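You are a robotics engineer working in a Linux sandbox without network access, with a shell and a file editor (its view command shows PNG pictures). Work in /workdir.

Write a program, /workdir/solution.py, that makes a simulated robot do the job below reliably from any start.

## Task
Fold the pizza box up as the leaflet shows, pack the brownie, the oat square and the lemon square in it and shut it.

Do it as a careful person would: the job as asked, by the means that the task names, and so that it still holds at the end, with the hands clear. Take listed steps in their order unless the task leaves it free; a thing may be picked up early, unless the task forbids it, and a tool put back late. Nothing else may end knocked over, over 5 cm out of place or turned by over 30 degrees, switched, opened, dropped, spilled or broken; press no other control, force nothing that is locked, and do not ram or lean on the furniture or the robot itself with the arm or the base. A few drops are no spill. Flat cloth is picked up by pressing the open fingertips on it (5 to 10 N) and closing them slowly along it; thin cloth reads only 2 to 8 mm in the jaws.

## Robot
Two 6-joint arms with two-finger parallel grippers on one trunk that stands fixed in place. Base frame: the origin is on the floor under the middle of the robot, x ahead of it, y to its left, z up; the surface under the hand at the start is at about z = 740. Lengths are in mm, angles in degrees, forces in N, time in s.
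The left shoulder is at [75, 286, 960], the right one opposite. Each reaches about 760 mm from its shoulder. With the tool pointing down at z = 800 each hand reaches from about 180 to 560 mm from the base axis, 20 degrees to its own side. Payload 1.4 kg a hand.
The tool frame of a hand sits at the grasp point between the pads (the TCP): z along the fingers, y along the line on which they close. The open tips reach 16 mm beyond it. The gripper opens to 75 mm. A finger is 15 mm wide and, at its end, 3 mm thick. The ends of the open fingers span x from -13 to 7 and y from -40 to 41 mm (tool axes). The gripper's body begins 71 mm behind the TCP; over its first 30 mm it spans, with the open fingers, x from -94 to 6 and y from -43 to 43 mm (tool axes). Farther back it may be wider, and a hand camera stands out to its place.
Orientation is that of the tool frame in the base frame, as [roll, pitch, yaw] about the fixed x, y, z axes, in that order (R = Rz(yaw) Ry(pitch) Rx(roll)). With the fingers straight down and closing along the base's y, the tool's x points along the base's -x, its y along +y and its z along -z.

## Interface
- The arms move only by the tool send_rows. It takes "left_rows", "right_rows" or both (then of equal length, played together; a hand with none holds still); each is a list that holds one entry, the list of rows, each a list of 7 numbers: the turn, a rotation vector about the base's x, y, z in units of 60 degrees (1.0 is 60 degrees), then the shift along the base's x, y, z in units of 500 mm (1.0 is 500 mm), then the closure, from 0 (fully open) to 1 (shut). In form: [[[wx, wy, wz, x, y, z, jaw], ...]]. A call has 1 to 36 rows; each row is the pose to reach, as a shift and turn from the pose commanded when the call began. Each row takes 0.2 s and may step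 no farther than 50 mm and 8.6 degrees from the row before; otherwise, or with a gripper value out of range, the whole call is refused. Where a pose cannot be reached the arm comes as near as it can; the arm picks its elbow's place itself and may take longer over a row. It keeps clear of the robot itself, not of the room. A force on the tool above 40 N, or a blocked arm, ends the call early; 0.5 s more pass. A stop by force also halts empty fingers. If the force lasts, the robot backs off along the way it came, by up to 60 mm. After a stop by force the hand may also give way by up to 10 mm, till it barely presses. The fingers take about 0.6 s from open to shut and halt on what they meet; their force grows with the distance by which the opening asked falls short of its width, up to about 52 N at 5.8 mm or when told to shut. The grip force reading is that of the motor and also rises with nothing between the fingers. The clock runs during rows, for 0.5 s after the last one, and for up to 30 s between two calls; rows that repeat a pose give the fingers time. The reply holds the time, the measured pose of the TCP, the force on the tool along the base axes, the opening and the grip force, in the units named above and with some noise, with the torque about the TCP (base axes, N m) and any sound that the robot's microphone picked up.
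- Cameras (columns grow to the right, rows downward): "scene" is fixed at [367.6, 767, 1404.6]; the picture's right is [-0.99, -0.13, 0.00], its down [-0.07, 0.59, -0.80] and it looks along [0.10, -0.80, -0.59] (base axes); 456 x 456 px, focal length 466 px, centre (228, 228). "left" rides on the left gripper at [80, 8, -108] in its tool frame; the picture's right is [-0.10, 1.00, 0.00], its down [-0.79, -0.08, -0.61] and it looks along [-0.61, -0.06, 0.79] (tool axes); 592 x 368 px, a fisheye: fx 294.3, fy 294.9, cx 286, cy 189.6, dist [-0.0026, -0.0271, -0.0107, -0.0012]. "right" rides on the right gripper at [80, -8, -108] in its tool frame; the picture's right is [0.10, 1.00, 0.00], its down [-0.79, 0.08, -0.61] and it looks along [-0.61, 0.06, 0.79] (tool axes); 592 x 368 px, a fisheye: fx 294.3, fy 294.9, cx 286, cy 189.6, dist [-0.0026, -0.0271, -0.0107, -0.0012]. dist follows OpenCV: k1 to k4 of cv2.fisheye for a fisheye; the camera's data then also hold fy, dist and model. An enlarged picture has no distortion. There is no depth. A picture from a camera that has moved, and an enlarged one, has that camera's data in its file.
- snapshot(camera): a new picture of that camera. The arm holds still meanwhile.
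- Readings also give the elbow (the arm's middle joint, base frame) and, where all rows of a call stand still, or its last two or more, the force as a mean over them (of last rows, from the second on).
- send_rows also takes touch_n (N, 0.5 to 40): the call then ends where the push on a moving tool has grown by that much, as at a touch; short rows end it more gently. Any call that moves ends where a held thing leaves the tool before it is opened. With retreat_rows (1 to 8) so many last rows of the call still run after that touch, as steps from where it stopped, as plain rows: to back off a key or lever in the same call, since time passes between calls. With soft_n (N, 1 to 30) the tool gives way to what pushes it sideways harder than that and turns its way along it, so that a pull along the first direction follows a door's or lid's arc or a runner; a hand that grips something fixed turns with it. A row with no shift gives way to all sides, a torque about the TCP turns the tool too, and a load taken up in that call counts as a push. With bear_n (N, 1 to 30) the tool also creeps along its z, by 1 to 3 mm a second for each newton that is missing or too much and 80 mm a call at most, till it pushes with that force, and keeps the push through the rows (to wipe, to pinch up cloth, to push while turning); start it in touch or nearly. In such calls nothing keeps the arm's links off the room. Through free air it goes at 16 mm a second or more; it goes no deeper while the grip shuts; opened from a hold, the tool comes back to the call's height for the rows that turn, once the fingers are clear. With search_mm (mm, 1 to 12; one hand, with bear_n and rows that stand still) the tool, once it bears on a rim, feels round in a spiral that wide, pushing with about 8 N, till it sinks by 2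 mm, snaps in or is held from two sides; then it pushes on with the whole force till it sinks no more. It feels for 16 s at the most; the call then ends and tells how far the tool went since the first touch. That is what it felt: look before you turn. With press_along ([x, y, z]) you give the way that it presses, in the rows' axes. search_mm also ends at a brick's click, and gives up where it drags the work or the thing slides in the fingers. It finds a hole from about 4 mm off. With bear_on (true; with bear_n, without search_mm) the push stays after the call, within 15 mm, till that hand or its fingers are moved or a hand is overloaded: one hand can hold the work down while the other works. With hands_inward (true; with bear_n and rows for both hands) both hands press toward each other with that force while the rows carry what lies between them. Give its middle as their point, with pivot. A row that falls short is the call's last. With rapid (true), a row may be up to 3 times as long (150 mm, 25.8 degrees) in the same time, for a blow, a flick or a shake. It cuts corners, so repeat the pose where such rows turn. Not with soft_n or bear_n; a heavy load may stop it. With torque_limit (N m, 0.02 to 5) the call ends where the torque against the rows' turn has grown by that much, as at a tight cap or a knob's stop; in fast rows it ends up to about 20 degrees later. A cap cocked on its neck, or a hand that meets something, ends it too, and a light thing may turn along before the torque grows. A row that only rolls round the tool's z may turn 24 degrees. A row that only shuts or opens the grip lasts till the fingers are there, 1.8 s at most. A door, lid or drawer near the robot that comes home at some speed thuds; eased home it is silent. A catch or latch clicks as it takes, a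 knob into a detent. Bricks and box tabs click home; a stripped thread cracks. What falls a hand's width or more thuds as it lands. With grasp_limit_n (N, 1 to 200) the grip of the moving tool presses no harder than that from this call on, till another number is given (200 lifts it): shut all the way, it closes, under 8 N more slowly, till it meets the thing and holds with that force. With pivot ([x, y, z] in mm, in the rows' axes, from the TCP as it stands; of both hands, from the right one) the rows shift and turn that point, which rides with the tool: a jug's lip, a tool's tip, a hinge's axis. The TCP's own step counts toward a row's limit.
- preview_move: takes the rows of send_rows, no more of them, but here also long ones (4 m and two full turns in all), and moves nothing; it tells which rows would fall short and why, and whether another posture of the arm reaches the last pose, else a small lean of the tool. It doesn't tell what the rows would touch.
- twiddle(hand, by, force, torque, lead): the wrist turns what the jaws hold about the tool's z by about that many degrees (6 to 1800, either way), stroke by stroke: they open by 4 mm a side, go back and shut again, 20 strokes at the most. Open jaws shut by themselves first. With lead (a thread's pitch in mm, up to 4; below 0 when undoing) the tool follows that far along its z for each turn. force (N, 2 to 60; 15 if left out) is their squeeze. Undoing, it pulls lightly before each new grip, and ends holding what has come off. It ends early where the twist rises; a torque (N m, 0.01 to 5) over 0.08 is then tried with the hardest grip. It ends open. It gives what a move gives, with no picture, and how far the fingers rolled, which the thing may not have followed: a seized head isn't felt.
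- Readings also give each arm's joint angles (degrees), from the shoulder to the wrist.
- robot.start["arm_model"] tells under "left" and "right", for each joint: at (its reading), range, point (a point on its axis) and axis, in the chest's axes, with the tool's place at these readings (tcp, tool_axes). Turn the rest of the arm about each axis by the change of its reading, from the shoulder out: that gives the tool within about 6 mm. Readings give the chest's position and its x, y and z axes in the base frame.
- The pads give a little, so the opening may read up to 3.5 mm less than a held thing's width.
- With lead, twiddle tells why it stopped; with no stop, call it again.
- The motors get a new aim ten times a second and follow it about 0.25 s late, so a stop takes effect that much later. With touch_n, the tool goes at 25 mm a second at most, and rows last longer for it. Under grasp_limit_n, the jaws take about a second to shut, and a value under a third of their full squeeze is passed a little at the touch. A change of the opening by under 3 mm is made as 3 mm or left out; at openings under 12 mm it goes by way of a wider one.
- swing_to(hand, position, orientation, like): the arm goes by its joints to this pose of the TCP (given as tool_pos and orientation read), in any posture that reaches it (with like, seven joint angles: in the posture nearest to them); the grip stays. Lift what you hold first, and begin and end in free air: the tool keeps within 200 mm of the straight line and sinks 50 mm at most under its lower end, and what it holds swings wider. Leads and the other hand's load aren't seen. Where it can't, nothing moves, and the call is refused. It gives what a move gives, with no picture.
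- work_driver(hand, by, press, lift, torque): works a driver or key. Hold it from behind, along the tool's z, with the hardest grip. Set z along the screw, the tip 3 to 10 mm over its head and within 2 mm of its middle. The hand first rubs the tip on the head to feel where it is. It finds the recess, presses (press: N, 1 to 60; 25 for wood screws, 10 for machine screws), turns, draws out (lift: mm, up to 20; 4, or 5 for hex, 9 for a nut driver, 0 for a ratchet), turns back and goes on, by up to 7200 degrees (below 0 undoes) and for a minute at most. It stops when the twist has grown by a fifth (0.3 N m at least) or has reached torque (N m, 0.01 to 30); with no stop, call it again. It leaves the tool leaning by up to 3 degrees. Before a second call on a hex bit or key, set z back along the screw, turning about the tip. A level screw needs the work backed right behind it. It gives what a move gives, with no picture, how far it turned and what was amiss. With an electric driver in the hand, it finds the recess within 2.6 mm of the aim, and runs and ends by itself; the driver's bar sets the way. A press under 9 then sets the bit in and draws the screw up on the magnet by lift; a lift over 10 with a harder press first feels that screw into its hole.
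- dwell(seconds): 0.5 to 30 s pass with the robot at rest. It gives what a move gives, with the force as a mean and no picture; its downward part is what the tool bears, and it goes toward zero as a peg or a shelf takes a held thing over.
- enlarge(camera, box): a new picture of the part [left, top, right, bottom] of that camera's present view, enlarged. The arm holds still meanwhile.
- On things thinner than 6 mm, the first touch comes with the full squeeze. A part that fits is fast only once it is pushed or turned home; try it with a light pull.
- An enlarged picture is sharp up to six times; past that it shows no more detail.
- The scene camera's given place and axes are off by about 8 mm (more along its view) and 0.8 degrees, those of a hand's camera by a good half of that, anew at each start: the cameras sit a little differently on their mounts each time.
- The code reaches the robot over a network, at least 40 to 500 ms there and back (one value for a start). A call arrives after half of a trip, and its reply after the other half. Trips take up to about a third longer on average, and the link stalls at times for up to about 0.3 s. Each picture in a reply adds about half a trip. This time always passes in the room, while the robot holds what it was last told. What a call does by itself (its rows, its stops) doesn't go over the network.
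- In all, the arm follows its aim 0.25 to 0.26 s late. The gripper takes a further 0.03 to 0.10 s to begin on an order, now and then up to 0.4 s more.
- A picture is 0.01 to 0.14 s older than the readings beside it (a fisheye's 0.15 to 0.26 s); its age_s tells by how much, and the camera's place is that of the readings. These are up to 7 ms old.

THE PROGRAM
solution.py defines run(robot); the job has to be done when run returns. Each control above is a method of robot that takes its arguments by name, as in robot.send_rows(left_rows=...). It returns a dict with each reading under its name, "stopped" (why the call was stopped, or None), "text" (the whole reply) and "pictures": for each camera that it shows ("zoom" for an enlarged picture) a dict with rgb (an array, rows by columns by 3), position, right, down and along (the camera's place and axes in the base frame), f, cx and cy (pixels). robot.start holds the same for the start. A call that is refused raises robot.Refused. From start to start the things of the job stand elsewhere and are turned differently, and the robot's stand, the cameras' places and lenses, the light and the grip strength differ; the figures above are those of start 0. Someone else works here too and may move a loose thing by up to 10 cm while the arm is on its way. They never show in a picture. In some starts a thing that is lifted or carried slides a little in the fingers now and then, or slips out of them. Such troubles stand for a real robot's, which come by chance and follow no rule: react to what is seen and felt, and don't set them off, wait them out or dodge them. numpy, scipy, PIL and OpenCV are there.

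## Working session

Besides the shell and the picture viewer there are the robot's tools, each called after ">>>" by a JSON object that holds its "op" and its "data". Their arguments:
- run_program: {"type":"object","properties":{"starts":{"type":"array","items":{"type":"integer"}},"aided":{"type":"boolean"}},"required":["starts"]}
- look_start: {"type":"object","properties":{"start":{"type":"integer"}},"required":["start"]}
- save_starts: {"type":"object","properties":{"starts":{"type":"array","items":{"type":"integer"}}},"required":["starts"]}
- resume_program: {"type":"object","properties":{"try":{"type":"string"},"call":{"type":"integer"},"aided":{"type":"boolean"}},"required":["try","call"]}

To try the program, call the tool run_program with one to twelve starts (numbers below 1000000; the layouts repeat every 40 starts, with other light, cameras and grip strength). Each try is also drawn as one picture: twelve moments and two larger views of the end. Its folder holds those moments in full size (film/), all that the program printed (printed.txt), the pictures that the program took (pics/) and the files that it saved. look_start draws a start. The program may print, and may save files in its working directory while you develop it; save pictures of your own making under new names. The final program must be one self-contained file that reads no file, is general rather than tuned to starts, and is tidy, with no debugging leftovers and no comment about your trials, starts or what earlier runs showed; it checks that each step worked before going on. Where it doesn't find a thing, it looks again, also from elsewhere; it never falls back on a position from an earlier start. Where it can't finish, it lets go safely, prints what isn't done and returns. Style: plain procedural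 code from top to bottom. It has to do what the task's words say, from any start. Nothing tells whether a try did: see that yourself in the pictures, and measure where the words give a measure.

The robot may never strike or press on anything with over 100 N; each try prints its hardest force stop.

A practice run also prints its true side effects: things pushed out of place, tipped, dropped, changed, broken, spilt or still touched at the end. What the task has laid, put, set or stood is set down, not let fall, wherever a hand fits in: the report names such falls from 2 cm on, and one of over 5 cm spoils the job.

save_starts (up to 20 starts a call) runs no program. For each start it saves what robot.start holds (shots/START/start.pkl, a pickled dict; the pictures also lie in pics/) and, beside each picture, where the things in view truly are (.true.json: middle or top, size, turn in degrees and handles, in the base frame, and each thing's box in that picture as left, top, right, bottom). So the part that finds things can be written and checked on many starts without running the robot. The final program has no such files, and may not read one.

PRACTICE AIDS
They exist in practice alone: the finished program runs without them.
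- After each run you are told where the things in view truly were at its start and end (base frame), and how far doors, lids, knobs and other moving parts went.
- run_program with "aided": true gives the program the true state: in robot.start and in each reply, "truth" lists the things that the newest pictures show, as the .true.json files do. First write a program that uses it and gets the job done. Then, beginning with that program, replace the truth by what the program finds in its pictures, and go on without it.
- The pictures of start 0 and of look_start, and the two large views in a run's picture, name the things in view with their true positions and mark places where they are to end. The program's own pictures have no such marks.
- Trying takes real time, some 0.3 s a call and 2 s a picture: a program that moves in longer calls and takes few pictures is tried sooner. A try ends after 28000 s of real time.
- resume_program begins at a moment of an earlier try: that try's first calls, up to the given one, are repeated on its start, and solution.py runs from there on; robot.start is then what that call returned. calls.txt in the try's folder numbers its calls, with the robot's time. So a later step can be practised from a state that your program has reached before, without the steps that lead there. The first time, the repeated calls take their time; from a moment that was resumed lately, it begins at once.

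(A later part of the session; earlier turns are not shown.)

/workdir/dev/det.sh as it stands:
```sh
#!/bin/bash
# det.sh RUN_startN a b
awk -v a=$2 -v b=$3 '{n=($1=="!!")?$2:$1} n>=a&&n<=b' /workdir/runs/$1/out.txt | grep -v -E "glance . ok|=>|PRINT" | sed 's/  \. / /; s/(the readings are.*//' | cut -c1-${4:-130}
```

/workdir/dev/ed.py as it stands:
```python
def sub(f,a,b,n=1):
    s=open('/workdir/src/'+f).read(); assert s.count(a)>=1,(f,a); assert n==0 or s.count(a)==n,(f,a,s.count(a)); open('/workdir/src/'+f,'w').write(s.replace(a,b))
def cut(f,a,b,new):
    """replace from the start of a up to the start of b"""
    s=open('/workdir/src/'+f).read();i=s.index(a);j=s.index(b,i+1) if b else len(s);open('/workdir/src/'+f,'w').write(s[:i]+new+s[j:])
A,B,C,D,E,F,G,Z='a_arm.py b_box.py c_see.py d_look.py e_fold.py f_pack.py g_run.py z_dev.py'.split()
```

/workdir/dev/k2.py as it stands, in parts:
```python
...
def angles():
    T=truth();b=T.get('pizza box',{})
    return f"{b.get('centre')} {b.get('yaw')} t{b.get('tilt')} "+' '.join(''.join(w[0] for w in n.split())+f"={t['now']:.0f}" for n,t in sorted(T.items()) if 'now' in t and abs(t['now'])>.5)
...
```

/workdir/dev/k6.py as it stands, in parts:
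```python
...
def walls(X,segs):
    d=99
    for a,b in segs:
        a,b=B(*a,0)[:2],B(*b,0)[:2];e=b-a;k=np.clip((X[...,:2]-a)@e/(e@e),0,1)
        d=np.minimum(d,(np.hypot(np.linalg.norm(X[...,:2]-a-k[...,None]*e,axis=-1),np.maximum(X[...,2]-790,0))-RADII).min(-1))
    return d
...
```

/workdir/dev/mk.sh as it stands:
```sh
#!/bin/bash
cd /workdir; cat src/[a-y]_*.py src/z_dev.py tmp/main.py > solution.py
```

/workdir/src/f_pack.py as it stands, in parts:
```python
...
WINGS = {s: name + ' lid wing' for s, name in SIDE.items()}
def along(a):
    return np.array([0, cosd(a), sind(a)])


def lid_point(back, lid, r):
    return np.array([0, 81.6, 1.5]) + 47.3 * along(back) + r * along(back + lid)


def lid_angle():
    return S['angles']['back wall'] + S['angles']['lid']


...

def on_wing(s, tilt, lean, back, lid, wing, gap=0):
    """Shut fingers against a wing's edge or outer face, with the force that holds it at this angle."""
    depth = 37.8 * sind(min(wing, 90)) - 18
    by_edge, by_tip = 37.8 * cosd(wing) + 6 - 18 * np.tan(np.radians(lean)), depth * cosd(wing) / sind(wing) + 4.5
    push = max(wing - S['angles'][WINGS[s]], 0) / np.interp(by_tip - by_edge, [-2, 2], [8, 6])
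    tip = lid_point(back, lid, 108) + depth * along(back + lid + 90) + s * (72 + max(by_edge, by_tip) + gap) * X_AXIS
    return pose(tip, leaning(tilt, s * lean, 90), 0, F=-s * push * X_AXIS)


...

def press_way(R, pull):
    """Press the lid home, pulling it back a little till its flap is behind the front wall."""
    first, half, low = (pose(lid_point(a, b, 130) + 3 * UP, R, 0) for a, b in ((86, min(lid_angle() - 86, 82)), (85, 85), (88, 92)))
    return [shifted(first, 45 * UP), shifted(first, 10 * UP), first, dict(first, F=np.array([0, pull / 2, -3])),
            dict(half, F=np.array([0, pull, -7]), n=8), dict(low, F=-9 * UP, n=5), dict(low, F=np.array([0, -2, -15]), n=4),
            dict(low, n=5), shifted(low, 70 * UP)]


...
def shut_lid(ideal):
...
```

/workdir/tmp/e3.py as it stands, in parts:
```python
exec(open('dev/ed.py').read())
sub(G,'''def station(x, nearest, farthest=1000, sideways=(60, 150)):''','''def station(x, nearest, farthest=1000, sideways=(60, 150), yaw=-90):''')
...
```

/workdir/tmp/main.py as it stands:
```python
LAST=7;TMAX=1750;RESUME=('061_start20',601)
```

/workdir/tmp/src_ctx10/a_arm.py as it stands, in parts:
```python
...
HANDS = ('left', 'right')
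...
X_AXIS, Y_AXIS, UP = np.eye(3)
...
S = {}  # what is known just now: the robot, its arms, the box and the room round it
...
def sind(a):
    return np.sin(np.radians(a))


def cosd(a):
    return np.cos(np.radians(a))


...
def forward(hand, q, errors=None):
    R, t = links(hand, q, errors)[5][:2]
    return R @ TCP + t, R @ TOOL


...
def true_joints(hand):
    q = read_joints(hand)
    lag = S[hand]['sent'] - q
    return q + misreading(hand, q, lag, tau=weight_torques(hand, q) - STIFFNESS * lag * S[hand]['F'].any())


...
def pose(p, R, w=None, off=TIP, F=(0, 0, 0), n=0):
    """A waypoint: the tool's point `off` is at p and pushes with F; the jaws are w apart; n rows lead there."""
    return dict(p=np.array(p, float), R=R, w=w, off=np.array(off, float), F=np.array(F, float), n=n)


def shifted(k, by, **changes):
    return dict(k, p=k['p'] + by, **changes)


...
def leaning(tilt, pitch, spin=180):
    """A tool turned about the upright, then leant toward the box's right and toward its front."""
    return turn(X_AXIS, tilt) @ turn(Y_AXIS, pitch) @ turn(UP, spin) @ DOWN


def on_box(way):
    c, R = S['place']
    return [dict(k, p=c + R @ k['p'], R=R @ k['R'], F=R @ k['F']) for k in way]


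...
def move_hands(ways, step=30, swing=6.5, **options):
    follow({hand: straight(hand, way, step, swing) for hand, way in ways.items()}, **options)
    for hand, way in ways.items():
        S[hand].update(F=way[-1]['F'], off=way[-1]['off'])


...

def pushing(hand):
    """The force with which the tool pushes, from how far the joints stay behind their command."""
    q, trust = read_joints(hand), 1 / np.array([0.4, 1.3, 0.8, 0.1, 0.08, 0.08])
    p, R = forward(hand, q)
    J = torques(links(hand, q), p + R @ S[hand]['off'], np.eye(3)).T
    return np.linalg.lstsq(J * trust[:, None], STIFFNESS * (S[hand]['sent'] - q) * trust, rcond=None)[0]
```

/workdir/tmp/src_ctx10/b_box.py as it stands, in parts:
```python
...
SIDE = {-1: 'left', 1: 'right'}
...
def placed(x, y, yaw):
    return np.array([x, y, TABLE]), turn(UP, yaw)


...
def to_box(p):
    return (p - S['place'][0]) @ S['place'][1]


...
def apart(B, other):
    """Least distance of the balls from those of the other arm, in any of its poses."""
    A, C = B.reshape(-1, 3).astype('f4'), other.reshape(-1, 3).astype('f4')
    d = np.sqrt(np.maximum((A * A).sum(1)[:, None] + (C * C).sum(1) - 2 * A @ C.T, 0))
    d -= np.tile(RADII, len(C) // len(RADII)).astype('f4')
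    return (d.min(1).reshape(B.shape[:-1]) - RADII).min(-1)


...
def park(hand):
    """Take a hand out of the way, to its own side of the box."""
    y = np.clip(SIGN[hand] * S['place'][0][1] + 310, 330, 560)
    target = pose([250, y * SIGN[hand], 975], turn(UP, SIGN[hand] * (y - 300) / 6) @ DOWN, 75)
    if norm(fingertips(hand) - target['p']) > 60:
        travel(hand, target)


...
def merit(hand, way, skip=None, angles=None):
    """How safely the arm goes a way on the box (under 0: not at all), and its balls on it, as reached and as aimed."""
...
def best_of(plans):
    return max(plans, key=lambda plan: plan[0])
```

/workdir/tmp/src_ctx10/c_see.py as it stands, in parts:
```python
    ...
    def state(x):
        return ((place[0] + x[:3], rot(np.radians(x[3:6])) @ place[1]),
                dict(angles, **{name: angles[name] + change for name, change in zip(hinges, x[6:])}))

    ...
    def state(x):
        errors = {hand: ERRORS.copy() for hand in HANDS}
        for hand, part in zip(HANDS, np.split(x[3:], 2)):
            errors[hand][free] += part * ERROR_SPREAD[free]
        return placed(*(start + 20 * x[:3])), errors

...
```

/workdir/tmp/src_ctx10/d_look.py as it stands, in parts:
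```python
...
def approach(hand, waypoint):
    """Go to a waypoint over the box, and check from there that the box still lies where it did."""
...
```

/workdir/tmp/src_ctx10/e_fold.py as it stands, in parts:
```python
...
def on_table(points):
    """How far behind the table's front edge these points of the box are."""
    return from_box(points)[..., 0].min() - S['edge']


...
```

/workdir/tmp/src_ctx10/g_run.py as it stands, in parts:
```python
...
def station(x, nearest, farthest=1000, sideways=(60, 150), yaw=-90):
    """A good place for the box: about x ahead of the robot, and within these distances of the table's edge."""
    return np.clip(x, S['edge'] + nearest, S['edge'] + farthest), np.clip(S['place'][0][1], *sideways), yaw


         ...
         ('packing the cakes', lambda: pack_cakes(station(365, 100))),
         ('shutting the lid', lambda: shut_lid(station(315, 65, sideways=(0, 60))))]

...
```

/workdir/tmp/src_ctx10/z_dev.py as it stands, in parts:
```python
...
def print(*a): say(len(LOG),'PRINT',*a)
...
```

View /workdir/runs/063_start20/film.png

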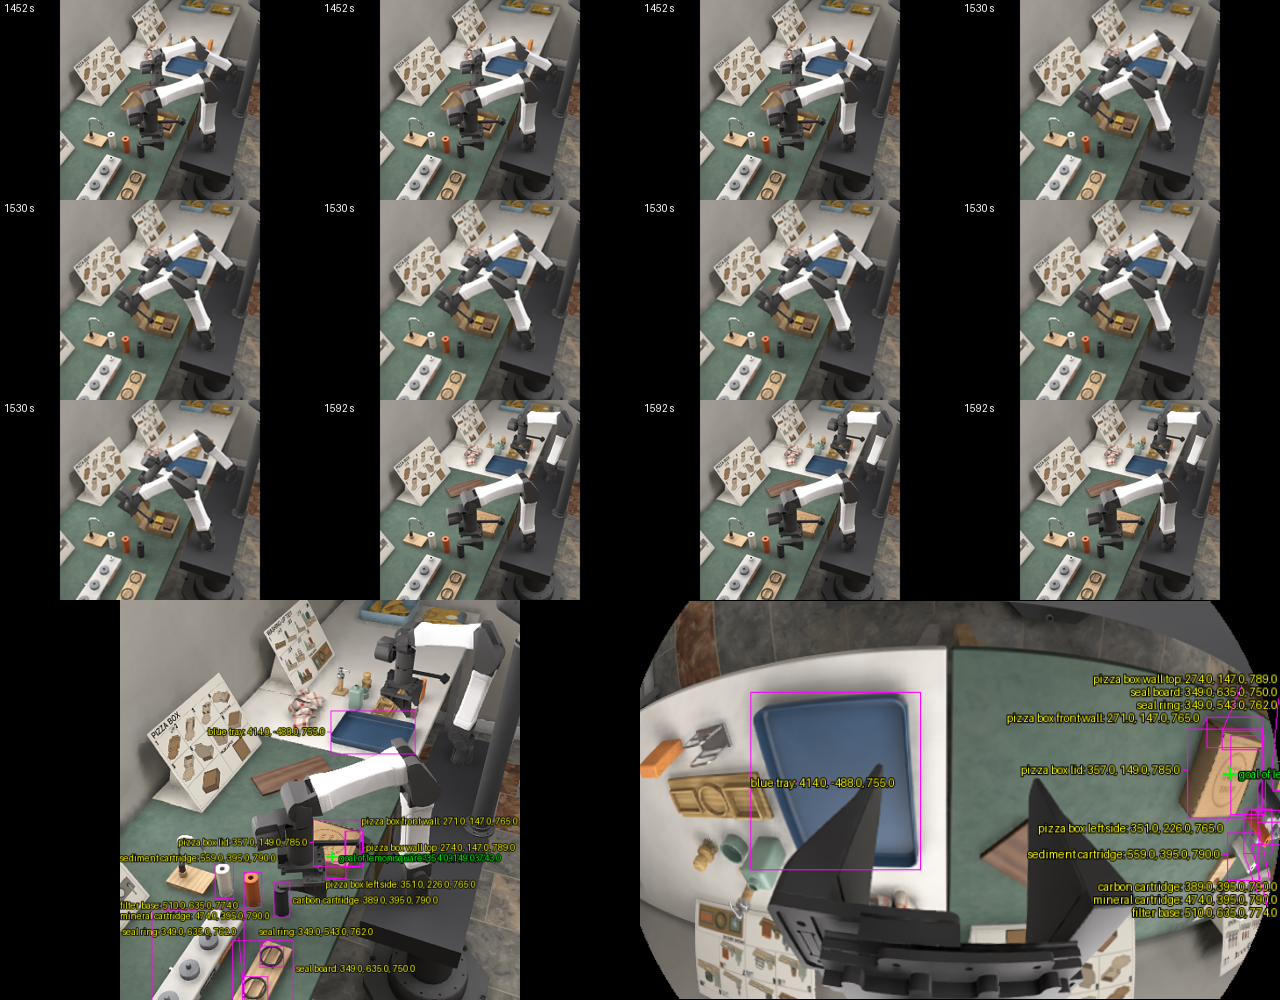

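```bash
cd /workdir; cp -r src tmp/src_shutfingers; python3 - <<'E'
exec(open('dev/ed.py').read())
cut(F,"def on_wing(","def press_way(",'''def on_wing(s, tilt, lean, w, back, lid, wing, gap=0):
    """The outer finger against a wing's edge or face, with the forces that hold wing and lid at these angles."""
    depth, inward = 37.8 * sind(min(wing, 90)) - 18, along(back + lid + 90)
    by_edge, by_tip = 37.8 * cosd(wing) - 18 * np.tan(np.radians(lean)), depth * cosd(wing) / sind(wing)
    push = max(wing - S['angles'][WINGS[s]], 0) / np.interp(by_tip - by_edge, [-2, 2], [8, 6])
    tip = lid_point(back, lid, 114) + depth * inward + s * (73.5 + max(by_edge, by_tip) + gap) * X_AXIS
    return pose(tip, leaning(tilt, s * lean, 90), w, (0, -s * w / 2, 14),
                (back + lid - lid_angle()) / 110 * inward - s * push * X_AXIS, 1)


def wing_way(s, first, last):
    """Come to a wing, squeeze it in, swing the lid down by it and leave. `first` and `last` are tilt and lean.

    The inner finger passes round the lid's flap and ends on top of the lid, where it does the pushing.
    """
    back, lid, rest = (S['angles'][name] for name in ('back wall', 'lid', WINGS[s]))
    beside = dict(on_wing(s, 38, 18, 45, back, lid, rest, 14), n=0)
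    stages = np.array([(38, 18, 45, rest), (38, 18, 45, (rest + 76) / 2), (38, 18, 45, 76), (*first, 70, 97)])
    squeezing = [on_wing(s, tilt, lean, w, back, lid, wing) for tilt, lean, w, wing in np.array(
        [np.interp(range(-3, 25), [0, 4, 8, 20], column) for column in stages.T]).T]
    totals, path = np.linspace(back + lid, 162, 45)[1:], ([46, 66, 88, 112, 132, 146, 162], [40, 52, 60, 72, 82, 86, 88])
    backs = np.interp(totals, *path) + (back - np.interp(back + lid, *path)) * np.linspace(1, 0, 44) ** 2
    swinging = []
    for (tilt, lean), a, total in zip(np.linspace(first, last, 44), backs, totals):
        snug = 22 / max(-cosd(total - tilt), 0.1) / sind(lean)
        swinging.append(on_wing(s, tilt, lean, np.interp(total - tilt, [115, 140], [70, min(snug, 70)]), a, total - a, 97))
    last = dict(swinging[-1], F=np.zeros(3), n=0)
    return ([shifted(beside, 45 * along(back + lid + 90)), beside], squeezing, swinging + swinging[-1:] * 4,
            [shifted(last, [8 * s, 0, 6]), shifted(last, [30 * s, 0, 45])])


def plan_wings():
    options = {hand: [] for hand in HANDS}
    for (s, hand), first, last in product(SIDE.items(), product((20, 35), (58, 50)), product((0, -15, 15), (56, 46))):
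        ways = wing_way(s, first, last)
        score, B = merit(hand, ways[0] + (ways[1] + ways[2])[3::8] + ways[3])
        options[hand].append((min(score, 30) - (114 - first[1] - last[1]) / 4 - abs(last[0]) / 8, B, ways))
    (a, A, left), (b, B, right) = best_of(options['left']), best_of(options['right'])
    gap = min(apart(A[i], B[i]).min() for i in range(3, 11)) if min(a, b) > 0 else 0
    return min(a, b, gap, on_table([0, -48, 0])), {'left': left, 'right': right}


def swing_lid(ways):
    """Both hands squeeze the wings in and take the lid down by them, till they rub inside the side walls."""
    for hand in HANDS:
        park(hand)
    for hand in HANDS:
        approach(hand, ways[hand][0][0])
    move_hands({hand: on_box(ways[hand][0][1:]) for hand in HANDS}, grasp_limit_n=10)
    aims = {hand: ways[hand][1] + ways[hand][2] for hand in HANDS}
    trim, more, done = np.zeros(3), 0, []
    for i in range(0, len(aims['left']), 4):
        done.append({hand: on_box([shifted(k, trim, F=k['F'] - s * more * X_AXIS) for k in aims[hand][i:i + 4]])
                     for s, hand in SIDE.items()})
        move_hands(done[-1])
        left, right = (aims[hand][i + 3]['p'] - to_box(touching(hand)) for hand in HANDS)
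        if max(abs(left[2]), abs(right[2])) > 18:
            break
        trim = np.clip(trim + [0.3, 0.1, 0.2] * (left + right), -12, 12)
        more = np.clip(more + 0.15 * (left[0] - right[0]) * (i > 4), -3, 5)
    else:
        S['angles'].update({'back wall': 86, 'lid': 72})
        return move_hands({hand: on_box([shifted(k, trim, n=8) for k in ways[hand][3]]) for hand in HANDS})
    for step in done[-2::-1]:
        move_hands({hand: way[::-1] for hand, way in step.items()})
    move_hands({hand: on_box([dict(k, n=8) for k in ways[hand][0][::-1]]) for hand in HANDS})


''')
sub(A,'''def pushing(hand):''','''def touching(hand):
    """Where that point of the tool is which its last waypoint was about."""
    p, R = forward(hand, true_joints(hand))
    return p + R @ S[hand]['off']


def pushing(hand):''')
E
bash dev/mk.sh; cat dev/env.py | head -40; cat > tmp/t_w.py <<'E'
import sys;sys.path.insert(0,'dev')
exec(open('dev/env.py').read())
import pickle
S.update(pickle.load(open('runs/061_start20/state.pkl','rb')));L=pickle.load(open('runs/061_start20/log.pkl','rb'));S.update(L[600][2]);S['reply']=L[599][1]
for spot in [(365,151,-92),(315,60,-90),(340,100,-90),(400,100,-90),(300,30,-90)]:
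    S['place']=placed(*spot)
    sc,w=plan_wings()
    A,B=[merit(h,(w[h][1]+w[h][2])[3::8])[1] for h in HANDS]
    print(spot,round(sc),[round(apart(A[i],B[i]).min()) for i in range(len(A))] if A is not None and B is not None else '',[round(merit(h,sum(w[h],[]))[0]) for h in HANDS])
E
python3 tmp/t_w.py 2>&1 | tail
```

```text
import pickle,glob,sys,time,numpy as np
exec(''.join(open(f).read() for f in sorted(glob.glob('/workdir/src/[a-y]_*.py'))))
np.set_printoptions(precision=1,suppress=True,linewidth=170)
fm=lambda v:','.join(f'{x:.0f}' for x in v)
def ab(n): return ''.join(w[0] for w in n.split())
def rundir(n): return sorted(glob.glob('/workdir/runs/%s*'%n))[-1]
def loadrun(n): return pickle.load(open(rundir(n)+'/log.pkl','rb'))
def pic_view(LOG,n):
    """view of the snapshot that was call n"""
    r=LOG[n-1][1];h=list(r['pictures'])[0];p=dict(r['pictures'][h]);p['rgb']=cv2.imdecode(p['rgb'],1)
    S['reply']=[x[1] for x in LOG[:n] if 'left_tool_pos' in x[1]][-1];v=view_of(h,p);v['rgb']=p['rgb'];return v
def truth_of(r): return {t['name'].replace('pizza box ',''):t for t in r.get('truth',[])}
(365, 151, -92) 8 [60, 11, 8, 20, 23, 26, 29, 33, 64, 73] [37, 81]
(315, 60, -90) 10 [59, 15, 10, 21, 25, 29, 33, 55, 82, 85] [33, 84]
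(340, 100, -90) 10 [59, 12, 10, 19, 23, 27, 31, 42, 76, 79] [69, 62]
(400, 100, -90) 4 [58, 9, 4, 12, 16, 20, 25, 36, 71, 74] [43, 49]
(300, 30, -90) 9 [59, 15, 9, 22, 27, 31, 35, 66, 86, 88] [76, 65]
```

```bash
cd /workdir; python3 - <<'E'
exec(open('dev/ed.py').read())
sub(F,"on_wing(s, 38, 18, 45, back","on_wing(s, 38, 18, 36, back")
sub(F,'''    stages = np.array([(38, 18, 45, rest), (38, 18, 45, (rest + 76) / 2), (38, 18, 45, 76), (*first, 70, 97)])
    squeezing = [on_wing(s, tilt, lean, w, back, lid, wing) for tilt, lean, w, wing in np.array(''','''    stages = np.array([(38, 18, rest), (38, 18, (rest + 76) / 2), (38, 18, 76), (*first, 97)])
    squeezing = [on_wing(s, tilt, lean, 36, back, lid, wing) for tilt, lean, wing in np.array(''')
sub(F,'''        swinging.append(on_wing(s, tilt, lean, np.interp(total - tilt, [115, 140], [70, min(snug, 70)]), a, total - a, 97))''','''        w = np.interp(total - tilt, [back + lid - first[0], 52, 115, 140], [36, 66, 66, min(snug, 66)])
        swinging.append(on_wing(s, tilt, lean, w, a, total - a, 97))''')
E
bash dev/mk.sh; python3 tmp/t_w.py 2>&1 | tail
```

```text
(365, 151, -92) 28 [77, 28, 40, 49, 39, 32, 35, 38, 63, 73] [44, 86]
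(315, 60, -90) 28 [76, 32, 42, 54, 32, 33, 37, 57, 82, 85] [33, 84]
(340, 100, -90) 29 [76, 29, 40, 50, 30, 31, 35, 44, 76, 79] [69, 62]
(400, 100, -90) 23 [76, 26, 33, 41, 23, 24, 28, 39, 71, 74] [34, 49]
(300, 30, -90) 22 [76, 32, 43, 56, 32, 35, 39, 67, 86, 88] [76, 65]
```

>>> {"op": "resume_program", "data": {"try": "061_start20", "call": 601, "aided": true}}

```text
start 20: the program ran to its end; ended at 1875 s after 159 calls; force stops 0; side effects: bake box on the floor; picture: runs/064_start20/film.png
truly, at the start (base frame, mm): pizza box middle [339.0, 153.0, 741.0], turned -100.0 degrees; brownie middle [657.0, -79.0, 761.0], turned 143.0 degrees; pizza box inside top [340.0, 152.0, 743.0], turned -100.0 degrees; oat square middle [599.0, -147.0, 761.0], turned 133.0 degrees; lemon square middle [540.0, -216.0, 761.0], turned 142.0 degrees; pizza box left side middle [357.0, 251.0, 741.0], turned to -0.0 degrees (shut 90.0, open 0.0); pizza box back wall middle [442.0, 134.0, 741.0], turned to -0.0 degrees (shut 90.0, open 0.0); pizza box right side middle [321.0, 54.0, 741.0], turned to 0.0 degrees (shut 90.0, open 0.0); pizza box left back ear middle [460.0, 232.0, 741.0], turned to 0.0 degrees (shut 90.0, open 0.0); pizza box front wall middle [235.0, 172.0, 741.0], turned to -0.0 degrees (shut 90.0, open 0.0); pizza box right back ear middle [424.0, 35.0, 741.0], turned to 0.0 degrees (shut 90.0, open 0.0); pizza box wall top middle [209.0, 177.0, 741.0], turned to -0.0 degrees (shut 90.0, open 0.0); pizza box left front ear middle [251.0, 271.0, 741.0], turned to -0.0 degrees (shut 90.0, open 0.0); pizza box right front ear middle [215.0, 74.0, 741.0], turned to -0.0 degrees (shut 90.0, open 0.0); pizza box inner wall middle [183.0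, 182.0, 741.0], turned to -0.0 degrees (shut 90.0, open 0.0); carbon cartridge middle [389.0, 395.0, 790.0], turned -90.0 degrees
truly, at the end (base frame, mm): pizza box middle [193.0, 425.0, 1.0], turned -6.0 degrees; brownie middle [191.0, 399.0, 12.0], turned -94.0 degrees; pizza box inside top [194.0, 427.0, 3.0], turned -6.0 degrees; oat square middle [140.0, 393.0, 12.0], turned -5.0 degrees; lemon square middle [162.0, 486.0, 12.0], turned -85.0 degrees; carbon cartridge middle [389.0, 395.0, 790.0], turned -90.0 degrees; seal ring middle [349.0, 543.0, 762.0], turned -90.0 degrees; seal ring middle [349.0, 635.0, 762.0], turned -90.0 degrees; seal board middle [349.0, 635.0, 750.0], turned -90.0 degrees; mineral cartridge middle [474.0, 395.0, 790.0], turned -90.0 degrees; blue tray middle [414.0, -488.0, 755.0], turned -90.0 degrees; seal ring middle [349.0, 727.0, 762.0], turned -90.0 degrees; sediment cartridge middle [559.0, 395.0, 790.0], turned -90.0 degrees; filter base middle [510.0, 635.0, 774.0], turned -90.0 degrees; sponge rack middle [314.0, -700.0, 769.0], turned -87.0 degrees
truly, parts that move: pizza box left side turns from 90 (shut) to 0 (open) degrees: -0 at the start, -0 to 91.2 on the way, 90.6 at the end; pizza box back wall turns from 90 (shut) to 0 (open) degrees: -0 at the start, -31.2 to 70.2 on the way, -18.1 at the end; pizza box right side turns from 90 (shut) to 0 (open) degrees: 0 at the start, 0 to 91.8 on the way, 90.2 at the end; pizza box left back ear turns from 90 (shut) to 0 (open) degrees: 0 at the start, 0 to 96.9 on the way, 89.4 at the end; pizza box front wall turns from 90 (shut) to 0 (open) degrees: -0 at the start, -0 to 89.5 on the way, 89.5 at the end; pizza box right back ear turns from 90 (shut) to 0 (open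) degrees: 0 at the start, 0 to 127.8 on the way, 87.9 at the end; pizza box wall top turns from 90 (shut) to 0 (open) degrees: -0 at the start, -0 to 80.3 on the way, 80.3 at the end; pizza box left front ear turns from 90 (shut) to 0 (open) degrees: -0 at the start, -0 to -0 on the way, -0 at the end
```

```bash
cd /workdir; bash dev/det.sh 064_start20 0 9999 170 | head -48
```

```text
601 ===== shutting the lid cpu1
601 planned both score 28 n1 cpu1 t1452 367,153,-92
607  l -100,194,117 e1,-1,-0 F1,1,-1 w35.6 r 102,194,116 e2,-1,-2 F-0,0,-0 w36.0 | 365,151,-92 bw34 fw90 iw99 lbe90 lfe90 llw59 ls89 l9 lf95 rbe88 rfe90 rlw56 rs89 wt80
608  l -86,194,117 e0,1,1 F1,2,-2 w35.6 r 88,194,116 e1,0,-1 F0,-1,1 w36.0 | 365,151,-92 
609  l -82,192,118 e-1,1,-2 F1,0,-1 w35.6 r 82,192,118 e3,-0,-3 F-1,-1,1 w36.0 | 365,152,-91 llw64 rlw63
610  l -79,191,121 e0,-2,-2 F2,-0,0 w35.6 r 77,191,121 e-1,-2,-3 F-2,-1,1 w36.4 | 365,152,-91 llw72 rlw73
611  l -76,191,122 e-2,-4,-3 F3,-0,2 w36.0 r 76,191,122 e0,0,-3 F-2,-1,3 w36.4 | 365,152,-91 bw36
612  l -73,191,123 e-0,-2,-1 F4,-1,2 w35.6 r 74,191,123 e2,-1,-3 F-4,-1,2 w36.4 | 369,151,-92 bw37 llw80 rlw84
613  l -71,191,123 e-0,-1,-1 F5,-1,1 w35.6 r 71,191,123 e2,-1,-4 F-5,-1,3 w36.4 | 369,152,-92 llw90 rlw90
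614  l -72,191,123 e0,-2,-1 F5,-1,1 w35.6 r 70,191,123 e2,-1,-4 F-5,-1,2 w36.4 | 369,152,-92 
615  l -72,170,138 e-0,-2,-2 F6,0,-0 w45.7 r 70,170,138 e-1,-2,-5 F-7,-0,-0 w49.7 | 361,154,-92 bw43 llw95 rlw92
616  l -71,146,151 e-0,-2,-0 F6,-0,-0 w53.6 r 71,146,151 e-0,-2,-6 F-7,-0,-0 w62.3 | 359,155,-92 bw51 l10
617  l -71,121,157 e-1,-0,1 F6,-1,-0 w63.0 r 71,121,157 e-2,-0,-1 F-8,0,-0 w65.9 | 356,157,-93 bw57 l12
618  l -70,96,158 e-2,1,3 F6,-1,-0 w66.6 r 72,96,158 e-2,0,-0 F-7,-0,-0 w65.9 | 341,158,-93 bw60 llw97
619  l -69,70,155 e-2,6,9 F6,-1,-1 w66.6 r 73,70,155 e-3,4,5 F-8,-1,-2 w65.9 | 340,157,-93 bw62 l20
620  l -69,44,145 e-2,5,11 F7,-0,-3 w66.6 r 73,44,145 e-4,5,10 F-8,-0,-2 w65.5 | 340,157,-93 bw55 llw104 l42
621  l -68,21,132 e-3,0,5 F7,0,-2 w66.6 r 74,21,132 e-4,-1,5 F-8,-0,-2 w65.5 | 340,157,-93 bw46 llw107 l69 rlw90
622  l -68,1,118 e-1,0,4 F5,-0,-1 w66.2 r 74,1,118 e-6,6,13 F-8,-1,-3 w58.7 | 341,158,-93 bw50 lbe91 llw109 l71 rbe114
623  l -68,-15,99 e6,-9,2 F3,1,-1 w63.4 r 74,-15,99 e-17,10,32 F-6,-1,-5 w44.6 | 337,167,-93 bw54 lbe96 llw106 l69 rbe117
624  l -68,16,129 e19,-13,8 F2,0,-0 w66.2 r 74,16,129 e-17,-8,11 F2,-0,2 w65.9 | 333,204,-108 bw51 lbe90 llw63 l38 rbe88 rlw68
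625  l -68,38,140 e21,-13,8 F2,1,-0 w66.2 r 74,38,140 e-20,-9,14 F1,-0,0 w65.9 | 335,206,-107 bw39 llw61 l35 rlw56
626  l -69,63,151 e24,-13,9 F1,1,0 w66.2 r 73,63,151 e-22,-10,16 F1,-0,0 w65.9 | 335,206,-107 
627  l -69,89,157 e26,-14,8 F1,0,0 w66.2 r 73,89,157 e-24,-13,16 F1,-0,1 w65.9 | 335,206,-107 
628  l -70,115,157 e27,-12,10 F1,1,0 w62.3 r 72,115,157 e-24,-14,15 F1,-0,1 w65.9 | 335,206,-107 bw34 l31
629  l -71,139,153 e28,-14,9 F1,1,0 w56.5 r 71,139,153 e-26,-15,15 F1,-0,0 w65.9 | 336,207,-106 bw29 l29
630  l -71,164,142 e31,-13,10 F1,1,0 w47.5 r 71,164,142 e-28,-18,16 F1,-0,0 w52.6 | 337,207,-105 bw23 l27
631  l -72,187,126 e31,-11,10 F1,1,0 w38.5 r 70,187,126 e-29,-17,17 F1,-0,1 w40.7 | 338,208,-104 bw18 l22
632  l -72,191,123 e31,-11,10 F1,1,-0 w35.3 r 70,191,123 e-28,-18,14 F2,-1,-0 w37.8 | 338,208,-104 bw16
633  l -73,191,123 e28,-12,7 F1,1,-1 w35.3 r 73,191,123 e-30,-13,16 F-0,0,-1 w37.8 | 338,208,-104 
634  l -75,191,123 e24,-8,4 F1,1,-2 w35.3 r 76,191,123 e-28,-10,9 F1,-0,0 w37.8 | 338,208,-104 lf92
635  l -78,191,122 e17,-4,1 F0,1,-1 w35.3 r 78,191,122 e-23,-5,8 F1,-1,0 w37.8 | 338,208,-104 bw18
636  l -81,192,120 e9,-5,-2 F-1,-0,1 w35.3 r 81,192,120 e-13,-4,-2 F1,-1,1 w37.8 | 338,208,-104 bw14
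637  l -86,193,117 e4,-2,-2 F-0,0,0 w35.3 r 86,194,117 e-4,-3,-4 F2,-1,2 w37.8 | 338,208,-104 bw12 l20
638  l -86,194,117 e3,-1,0 F-0,0,-0 w35.3 r 88,194,116 e-2,-3,-4 F1,-1,2 w37.8 | 338,208,-104 
639  l -100,163,150 e-0,-0,-0 F-0,-1,1 w35.3 r 102,163,149 e0,-0,-3 F0,-1,1 w37.8 | 338,208,-104 bw17 llw55 l23
642 look r q0.81 d2,2,-0 bw18/17 l23/23 lf99/91 llw59/55 rlw58/56 | 338,208,-104 
644 look r q0.82 d2,1,1 bw16/17 l26/23 llw59/55 rlw58/56 | 338,208,-104 
644 drag 341,209,-104 -> 315,60,-90
648  l -77,0,29 e2,-3,-1 F0,0,-4 w2.2 | 338,207,-104 
649  l 77,-8,29 e-2,-4,-2 F1,0,-2 w2.2 | 312,61,-91 
650  l 76,-8,83 e1,-0,1 F-0,0,4 w30.2 | 312,61,-91 
652 look l q0.63 d-1,0,1  | 312,61,-91 
652 planned both score 28 n3 cpu5 t1551 312,61,-90
658  l -101,202,103 e-1,-1,-1 F1,1,-1 w36.0 r 101,202,102 e2,-2,-3 F-0,0,-0 w35.6 | 312,61,-91 
659  l -87,202,103 e-3,-2,-2 F1,1,-1 w36.0 r 87,202,102 e2,-0,-1 F0,-1,1 w35.6 | 312,60,-91 
660  l -82,200,105 e-1,-3,-4 F1,-0,1 w36.0 r 82,200,105 e3,-2,-4 F-1,-0,0 w36.0 | 312,60,-91 llw67 rlw64
661  l -79,200,108 e-1,-3,-5 F2,-2,3 w36.4 r 78,200,108 e2,-3,-5 F-2,-1,1 w36.0 | 313,60,-91 llw73 rlw73
662  l -76,200,109 e-0,-4,-3 F3,-1,3 w36.4 r 75,200,109 e2,-3,-3 F-3,-1,2 w36.0 | 317,61,-91 bw20 llw81 rlw78
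```

```bash
cd /workdir; bash dev/det.sh 064_start20 663 9999 170 | sed -E 's/ w[0-9.]+//g; s/ r -?[0-9]+,-?[0-9]+,-?[0-9]+ e[^ ]+ F[^ ]+//' | grep -v '| [0-9,-]* $' | head -60; grep survey runs/061_start20/out.txt
```

```text
663  l -74,200,110 e1,-4,-2 F3,-1,2 | 317,62,-91 llw90 rlw88
664  l -72,200,109 e-0,-1,-1 F5,-1,2 | 318,62,-91 llw95 rlw93
666  l -72,179,125 e1,-2,-0 F7,0,-1 | 312,62,-91 bw26 llw99 l27 rlw95
667  l -71,155,141 e0,-2,-2 F7,-0,-1 | 311,62,-91 bw32 l32 rlw93
668  l -71,129,151 e-0,-1,-2 F7,-0,-1 | 312,63,-92 bw39 l36
669  l -71,103,155 e0,-1,0 F7,-0,-1 | 311,62,-92 bw47 l38
670  l -71,76,153 e0,-1,0 F7,-0,-1 | 310,62,-92 bw51 l46
671  l -71,50,148 e0,-2,1 F7,-0,-2 | 309,62,-92 bw56 l52
672  l -71,27,138 e-1,-3,1 F8,-0,-2 | 308,62,-92 bw61 l59
673  l -70,5,123 e0,-1,3 F6,-0,-1 | 306,62,-92 bw65 lbe94 llw103 l61 rbe101
674  l -70,-12,104 e10,-3,17 F3,0,-5 | 305,63,-92 bw70 lbe97 llw122 ls91 rbe128 rlw108 rs92
675  l -70,21,134 e9,-10,7 F2,0,0 | 305,67,-93 bw61 lbe90 llw113 l51 rbe88 rlw91
676  l -71,44,145 e9,-8,3 F1,0,2 | 297,79,-98 bw52 llw104 l43 rlw88
677  l -71,70,152 e13,-8,6 F0,0,2 | 292,104,-99 bw44 llw64 l37 rlw65
678  l -71,97,154 e16,-11,7 F-0,0,1 | 293,106,-97 bw40 l33 lf81
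679  l -71,123,152 e17,-13,6 F0,1,1 | 298,108,-97 bw37 l28 lf74 rlw68
680  l -71,148,144 e20,-13,7 F-0,0,2 | 303,109,-96 bw31 lf69 rlw70
681  l -71,173,130 e23,-12,9 F-0,1,2 | 305,111,-96 bw24 l25
682  l -72,195,111 e25,-13,10 F-1,0,1 | 307,114,-96 bw17 l23
684  l -74,200,109 e24,-11,9 F2,1,-2 | 309,116,-96 rlw64 rs90
685  l -76,200,109 e24,-6,9 F1,2,-2 | 309,117,-95 lf76 rlw58
688  l -85,202,104 e5,-1,3 F0,2,-2 | 310,116,-95 rlw54
690  l -101,172,136 e0,1,0 F-0,-1,1 | 312,113,-100 rlw52
695 planned both score 27 n1 cpu1 t1624 313,113,-100
703  l -81,202,103 e0,1,-1 F1,0,-1 | 312,113,-100 llw67 rlw61
704  l -78,201,104 e-2,-0,-1 F2,-0,0 | 313,112,-99 llw72 l25 rlw73
705  l -74,201,105 e-6,-1,-2 F3,-1,2 | 314,112,-99 bw19
706  l -70,201,106 e-4,-0,-1 F4,-1,2 | 315,111,-100 llw80 rlw84
707  l -68,201,105 e-5,1,-2 F5,-1,2 | 315,111,-100 llw86 rlw90
709  l -68,181,123 e-4,2,-2 F7,-0,0 | 308,111,-99 bw27 rlw94
710  l -68,156,140 e-3,2,-1 F7,-1,-0 | 307,109,-99 t1 bw36
711  l -68,130,150 e-3,2,-1 F7,-1,0 | 293,109,-98 t2 bw40
712  l -68,104,154 e-3,-0,-0 F7,-1,0 | 265,112,-97 t5 bw37 rlw97
713  l -69,77,153 e-2,-1,1 F7,-0,0 | 235,115,-96 t7 bw34
714  l -70,50,148 e-1,-1,2 F7,-0,-0 | 204,120,-96 t10 bw29 rlw99
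715  l -70,26,138 e-1,-6,2 F8,1,-1 | 169,126,-95 t25 bw7
716  l -71,4,124 e-1,-10,2 F8,2,-0 | 199,121,-92 t77 bw-31 llw80 l6 rlw106
717  l -70,-12,107 e0,-7,-5 F6,1,2 | 193,112,-93 t85 bw-20 l-23 lf92
!! 718 stopped in row 4 (left hand): the held thing left the tool; the commanded pose is now the measured one
!! 719 stopped in row 1 (left hand): the held thing left the tool; the commanded pose is now the measured one
720  l -70,-24,88 e3,-13,-2 F5,1,0 | 179,113,-93 t84 bw-18 llw98 l-25 lf94
721  l -71,-30,67 e5,-14,4 F5,1,-1 | 162,121,-92 t81 llw111 l-27 rlw108
722  l -72,-29,66 e6,-14,3 F3,1,-1 | 158,121,-93 t81 
!! 723 heard: thud, thud, thud
730 drag 194,425,-6 -> 315,45,-90
736 drag 194,425,-6 -> 315,45,-90
742 drag 194,425,-6 -> 315,45,-90
748 drag 194,425,-6 -> 315,45,-90
754 drag 194,425,-6 -> 315,45,-90
760 end t1874 cpu215 193,425,-6 
46 survey [84, 81, 91, 82, 89, 87, 85, 86, 86, 79, 87, 89, 89, 84, 86, 77, 78, 86, 85, 88, 89] gauge [ 1.   0.  -0.5] edge 230.0 225.0 340,153,-100
```

```bash
cd /workdir; python3 - <<'E'
exec(open('dev/ed.py').read())
cut(F,"def on_wing(","def press_way(",'''def lid_path(totals):
    """How back wall and lid share these angles, and the force on the wings that takes them there.

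    Until the lid leans over the box, a push along it keeps the box from sliding.
    """
    def sag(a, b):
        lid = 7.3 * cosd(a + b) - 0.7 * sind(a + b)
        return np.array([lid + 4.7 * cosd(a), lid])

    rest, backs, path = np.array([S['angles']['back wall'], S['angles']['lid']]), np.arange(0, 89, 0.25), []
    for total in totals:
        folds, shove = np.array([backs, total - backs]), np.interp(total, [totals[0], 60, 95, 130, 145], [0, 3, 3, 0, -1])
        moments = 6 * (np.minimum(folds - (rest + sag(*rest))[:, None], 0.4 * folds + 10) + sag(*folds)) + 40
        push = (moments[1] - 20 * shove) / 114
        i = abs(moments[0] - moments[1] - 47.3 * (push * cosd(folds[1]) - shove * sind(folds[1]))).argmin()
        path.append((*folds[:, i], push[i] * along(total + 90) - shove * along(total)))
    return path


def on_wing(s, tilt, lean, w, wing, back, lid, force=0, gap=0):
    """The outer finger against a wing's edge or face, with the push that holds the wing at this angle."""
    depth = 37.8 * sind(min(wing, 90)) - 18
    by_edge, by_tip = 37.8 * cosd(wing) - 18 * np.tan(np.radians(lean)), depth * cosd(wing) / sind(wing)
    push = max(wing - S['angles'][WINGS[s]], 0) / np.interp(by_tip - by_edge, [-2, 2], [8, 6])
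    tip = lid_point(back, lid, 114) + depth * along(back + lid + 90) + s * (74 + max(by_edge, by_tip) + gap) * X_AXIS
    return pose(tip, leaning(tilt, s * lean, 90), w, (0, -s * w / 2, 14), force / 2 - s * push * X_AXIS, 1)


def drawn_back(k, by):
    return shifted(k, -by * k['R'][:, 2], F=0 * UP, n=8)


def wing_way(s, first, last, path):
    """Come to a wing, squeeze it in and swing the lid down by it. `first` and `last` are tilt and lean.

    The inner finger passes round the lid's flap and ends on top of the lid, where it does the pushing.
    """
    back, lid, rest = (S['angles'][name] for name in ('back wall', 'lid', WINGS[s]))
    beside = dict(on_wing(s, 38, 18, 36, rest, back, lid, gap=14), n=0)
    stages = np.array([(38, 18, rest), (38, 18, (rest + 76) / 2), (38, 18, 76), (*first, 96)])
    way = [on_wing(s, tilt, lean, 36, wing, back, lid) for tilt, lean, wing in np.array(
        [np.interp(range(-3, 25), [0, 4, 8, 20], column) for column in stages.T]).T]
    for (tilt, lean), (a, b, force) in zip(np.linspace(first, last, len(path)), path):
        snug = 22 / max(-cosd(a + b - tilt), 0.1) / sind(lean)
        w = np.interp(a + b - tilt, [back + lid - first[0], 52, 115, 140], [36, 66, 66, min(snug, 66)])
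        way.append(on_wing(s, tilt, lean, w, 96, a, b, force))
    return [shifted(beside, 45 * along(back + lid + 90)), beside], way + way[-1:] * 4


def plan_wings():
    options, path = {hand: [] for hand in HANDS}, lid_path(np.linspace(lid_angle(), 162, 44))
    for (s, hand), first, last in product(SIDE.items(), product((20, 35), (58, 50)), product((0, -15, 15), (56, 46))):
        coming, way = wing_way(s, first, last, path)
        score, B = merit(hand, coming + way[3::8] + [drawn_back(way[-1], 70)])
        options[hand].append((min(score, 30) - (114 - first[1] - last[1]) / 4 - abs(last[0]) / 8, B, (coming, way)))
    (a, A, left), (b, B, right) = best_of(options['left']), best_of(options['right'])
    gap = min(apart(A[i], B[i]).min() for i in range(3, 11)) if min(a, b) > 0 else 0
    return min(a, b, gap, on_table([0, -90, 0])), {'left': left, 'right': right}


def swing_lid(ways):
    """Both hands squeeze the wings in and take the lid down by them, till they rub inside the side walls."""
    for hand in HANDS:
        park(hand)
    for hand in HANDS:
        approach(hand, ways[hand][0][0])
    move_hands({hand: on_box(ways[hand][0][1:]) for hand in HANDS}, grasp_limit_n=10)
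    more = 0
    for i in range(0, len(ways['left'][1]), 4):
        step = {hand: on_box([dict(k, F=k['F'] - s * more * X_AXIS) for k in ways[hand][1][i:i + 4]]) for s, hand in SIDE.items()}
        move_hands(step)
        left, right = (to_box(step[hand][-1]['p']) - to_box(touching(hand)) for hand in HANDS)
        if max(abs(left[2]), abs(right[2]), right[0] - left[0]) > 20:
            break
        more = np.clip(more + 0.15 * (left[0] - right[0]) * (i > 4), -3, 5)
    else:
        S['angles'].update({'back wall': 86, 'lid': 72})
    move_hands({hand: [drawn_back(way[-1], 8), drawn_back(way[-1], 70)] for hand, way in step.items()})


''')
sub(G,"shut_lid(station(315, 65, sideways=(0, 60)))","shut_lid(station(365, 115))")
E
echo "LAST=7;TMAX=1540;RESUME=('061_start20',601)" > tmp/main.py
bash dev/mk.sh; cat > tmp/t_w.py <<'E'
import sys;sys.path.insert(0,'dev')
exec(open('dev/env.py').read())
import pickle
S.update(pickle.load(open('runs/061_start20/state.pkl','rb')));L=pickle.load(open('runs/061_start20/log.pkl','rb'));S.update(L[600][2]);S['reply']=L[599][1]
for spot in [(365,151,-92),(390,100,-90)]:
    S['place']=placed(*spot)
    sc,w=plan_wings();print(spot,round(sc))
for r in (34,9),(33,29),(17,25):
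    S['angles'].update({'back wall':r[0],'lid':r[1]})
    print(' '.join(f'{a:.0f}+{b:.0f}({F[1]:.1f},{F[2]:.1f})' for a,b,F in lid_path(np.linspace(lid_angle(),162,44))[::4]))
E
python3 tmp/t_w.py 2>&1 | tail
```

```text
(365, 151, -92) 28
(390, 100, -90) 28
35+8(-0.2,0.2) 39+15(-1.4,-1.4) 42+23(-1.6,-2.5) 48+29(-1.4,-2.8) 53+35(-1.0,-3.0) 59+39(-0.7,-2.8) 66+43(-0.7,-2.1) 74+47(-0.9,-1.5) 81+50(-1.3,-1.0) 88+54(-1.8,-0.9) 89+65(-1.8,-1.4)
26+36(-1.6,-2.6) 31+40(-1.3,-2.7) 36+45(-1.0,-2.9) 40+50(-0.7,-3.0) 46+53(-0.5,-2.8) 53+55(-0.5,-2.1) 61+57(-0.6,-1.5) 69+58(-1.0,-1.1) 76+60(-1.4,-0.9) 84+62(-1.8,-0.9) 89+66(-1.7,-1.4)
18+24(-0.2,0.2) 20+33(-1.4,-1.3) 22+42(-1.8,-2.4) 27+48(-1.6,-2.7) 32+54(-1.3,-2.9) 39+59(-0.9,-2.9) 48+61(-0.9,-2.2) 57+63(-1.1,-1.6) 69+62(-1.4,-1.1) 82+61(-1.7,-0.9) 89+65(-1.8,-1.4)
```

>>> {"op": "resume_program", "data": {"try": "061_start20", "call": 601, "aided": true}}

```text
start 20: the program ran to its end; ended at 1696 s after 63 calls; force stops 0; side effects: bake box on the floor; oat square on the floor; lemon square on the floor; picture: runs/065_start20/film.png
truly, at the start (base frame, mm): pizza box middle [339.0, 153.0, 741.0], turned -100.0 degrees; brownie middle [657.0, -79.0, 761.0], turned 143.0 degrees; pizza box inside top [340.0, 152.0, 743.0], turned -100.0 degrees; oat square middle [599.0, -147.0, 761.0], turned 133.0 degrees; lemon square middle [540.0, -216.0, 761.0], turned 142.0 degrees; pizza box left side middle [357.0, 251.0, 741.0], turned to -0.0 degrees (shut 90.0, open 0.0); pizza box back wall middle [442.0, 134.0, 741.0], turned to -0.0 degrees (shut 90.0, open 0.0); pizza box right side middle [321.0, 54.0, 741.0], turned to 0.0 degrees (shut 90.0, open 0.0); pizza box left back ear middle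 [460.0, 232.0, 741.0], turned to 0.0 degrees (shut 90.0, open 0.0); pizza box front wall middle [235.0, 172.0, 741.0], turned to -0.0 degrees (shut 90.0, open 0.0); pizza box right back ear middle [424.0, 35.0, 741.0], turned to 0.0 degrees (shut 90.0, open 0.0); pizza box wall top middle [209.0, 177.0, 741.0], turned to -0.0 degrees (shut 90.0, open 0.0); pizza box left front ear middle [251.0, 271.0, 741.0], turned to -0.0 degrees (shut 90.0, open 0.0); pizza box right front ear middle [215.0, 74.0, 741.0], turned to -0.0 degrees (shut 90.0, open 0.0); pizza box inner wall middle [183.0, 182.0, 741.0], turned to -0.0 degrees (shut 90.0, open 0.0); carbon cartridge middle [389.0, 395.0, 790.0], turned -90.0 degrees
truly, at the end (base frame, mm): pizza box middle [301.0, 314.0, 2.0], turned -32.0 degrees; brownie middle [241.0, 310.0, 13.0], turned -126.0 degrees; pizza box inside top [301.0, 316.0, 3.0], turned -32.0 degrees; carbon cartridge middle [389.0, 395.0, 790.0], turned -90.0 degrees; mineral cartridge middle [474.0, 395.0, 790.0], turned -90.0 degrees; seal ring middle [349.0, 543.0, 762.0], turned -90.0 degrees; sediment cartridge middle [559.0, 395.0, 790.0], turned -90.0 degrees; blue tray middle [414.0, -488.0, 755.0], turned -90.0 degrees; seal ring middle [349.0, 635.0, 762.0], turned -90.0 degrees; seal board middle [349.0, 635.0, 750.0], turned -90.0 degrees; gooseneck spout middle [651.0, 395.0, 841.0], turned -90.0 degrees; filter base middle [510.0, 635.0, 774.0], turned -90.0 degrees; spout stand middle [669.0, 395.0, 758.0], turned -90.0 degrees; sponge rack middle [314.0, -700.0, 769.0], turned -87.0 degrees
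truly, parts that move: pizza box left side turns from 90 (shut) to 0 (open) degrees: -0 at the start, -0 to 89.2 on the way, 89.2 at the end; pizza box back wall turns from 90 (shut) to 0 (open) degrees: -0 at the start, -35.2 to 53 on the way, -33.3 at the end; pizza box right side turns from 90 (shut) to 0 (open) degrees: 0 at the start, 0 to 88.9 on the way, 88.8 at the end; pizza box left back ear turns from 90 (shut) to 0 (open) degrees: 0 at the start, 0 to 89.5 on the way, 89.4 at the end; pizza box front wall turns from 90 (shut) to 0 (open) degrees: -0 at the start, -0 to 89.5 on the way, 89.5 at the end; pizza box right back ear turns from 90 (shut) to 0 (open) degrees: 0 at the start, 0 to 88 on the way, 87.8 at the end; pizza box wall top turns from 90 (shut) to 0 (open) degrees: -0 at the start, -0 to 80.3 on the way, 80.3 at the end; pizza box left front ear turns from 90 (shut) to 0 (open) degrees: -0 at the start, -0 to -0 on the way, -0 at the end
```

```bash
cd /workdir; bash dev/det.sh 065_start20 612 9999 170 | sed -E 's/ w[0-9.]+//g' | head -36
```

```text
612  l -74,190,120 e0,-1,-0 F4,-1,2 r 74,190,120 e0,-2,-1 F-4,-1,1 | 366,151,-92 llw80 rlw86
613  l -72,190,120 e-0,-2,-1 F4,-1,1 r 72,190,120 e1,-2,-3 F-4,-1,2 | 366,151,-92 llw89 rlw90
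614  l -72,190,120 e0,-2,-1 F5,-1,1 r 72,190,120 e1,-2,-3 F-4,-1,2 | 366,151,-92 
615  l -72,174,132 e1,-2,-3 F5,-0,-0 r 72,174,132 e-1,-4,-6 F-7,-1,-1 | 354,151,-92 bw39 llw94 rlw92
616  l -72,152,143 e-1,-6,-7 F5,-0,-0 r 72,152,143 e-1,-7,-9 F-6,-0,-1 | 339,154,-92 bw43 rlw90
617  l -72,128,150 e-2,-3,-6 F5,-1,-0 r 72,128,150 e-1,-6,-8 F-7,-0,-1 | 332,156,-93 bw49 llw93
618  l -72,102,154 e-1,-3,-6 F5,-0,-0 r 72,102,154 e0,-6,-9 F-6,-0,-1 | 314,156,-93 bw51 l11
619  l -72,76,153 e-1,0,-1 F5,-1,-1 r 72,76,153 e-1,-2,-4 F-6,-0,-1 | 301,156,-93 bw53 l13
620  l -72,50,148 e-2,3,3 F5,-1,-1 r 72,50,148 e-2,3,1 F-7,-0,-2 | 277,157,-92 
621  l -72,26,138 e-2,9,8 F5,-1,-2 r 72,26,138 e-2,4,5 F-8,-0,-2 | 249,161,-93 bw44 llw95 l21
622  l -72,3,124 e-0,1,3 F5,-1,-1 r 72,3,124 e-1,-1,-0 F-7,-0,-1 | 190,160,-93 bw37 l14 rlw92
623  l -72,-15,107 e1,-8,-1 F6,0,-1 r 72,-15,107 e2,-11,-8 F-6,-0,0 | 191,161,-92 t70 bw-34 llw98 l-1
624  l -72,-27,87 e2,-10,-0 F5,1,-1 r 72,-27,87 e2,-12,-8 F-6,-0,0 | 180,160,-92 t75 l-9
625  l -72,-32,65 e2,-13,-2 F5,1,-1 r 72,-32,65 e2,-12,-7 F-6,-0,0 | 163,157,-91 t73 l-16
626  l -72,-32,65 e2,-12,-2 F5,1,-1 r 72,-32,65 e2,-12,-7 F-6,-0,0 | 165,157,-91 t73 
!! 627 heard: thud, thud
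627  l -130,-42,103 e-1,1,1 F-1,-1,1 r 130,-32,104 e-0,1,-0 F2,-0,1 | 301,314,-32 
630 look BAD r q0.10 d58,-161,-61 bw52/-33 l39/-16 llw57/97 rlw58/91 | 301,314,-32 
633 look BAD r q0.13 d11,-14,2 bw24/-33 l24/-16 llw58/97 rlw58/91 | 301,314,-32 
633 drag 302,314,-32 -> 365,135,-90
636 glance l moved before 0,0,0 after 0,0,0
637  l 77,0,29 e-4,-5,-5 F0,-0,-2 | 301,314,-32 
638  l 77,0,99 e1,-1,0 F0,0,2 | 301,314,-32 
640 look BAD l q0.12 d131,126,-33  | 301,314,-32 
640 drag 302,314,-32 -> 365,135,-90
642 glance l moved before 0,0,0 after 0,0,0
643  l 77,0,29 e-4,-2,-5 F-0,-0,-2 | 301,314,-32 
644  l 77,0,99 e-0,-0,1 F-0,0,3 | 301,314,-32 
646 look BAD l q0.12 d110,171,-39  | 301,314,-32 
646 drag 302,314,-32 -> 365,135,-90
648 glance l moved before 0,0,0 after 0,0,0
649  l 77,0,29 e-6,-2,-5 F-0,-0,-2 | 301,314,-32 
650  l 77,0,99 e-2,1,1 F-0,0,3 | 301,314,-32 
652 look BAD l q0.12 d112,168,-38  | 301,314,-32 
652 drag 302,314,-32 -> 365,135,-90
655  l 77,0,29 e-5,-1,-5 F0,-0,-3 | 301,314,-32 
```

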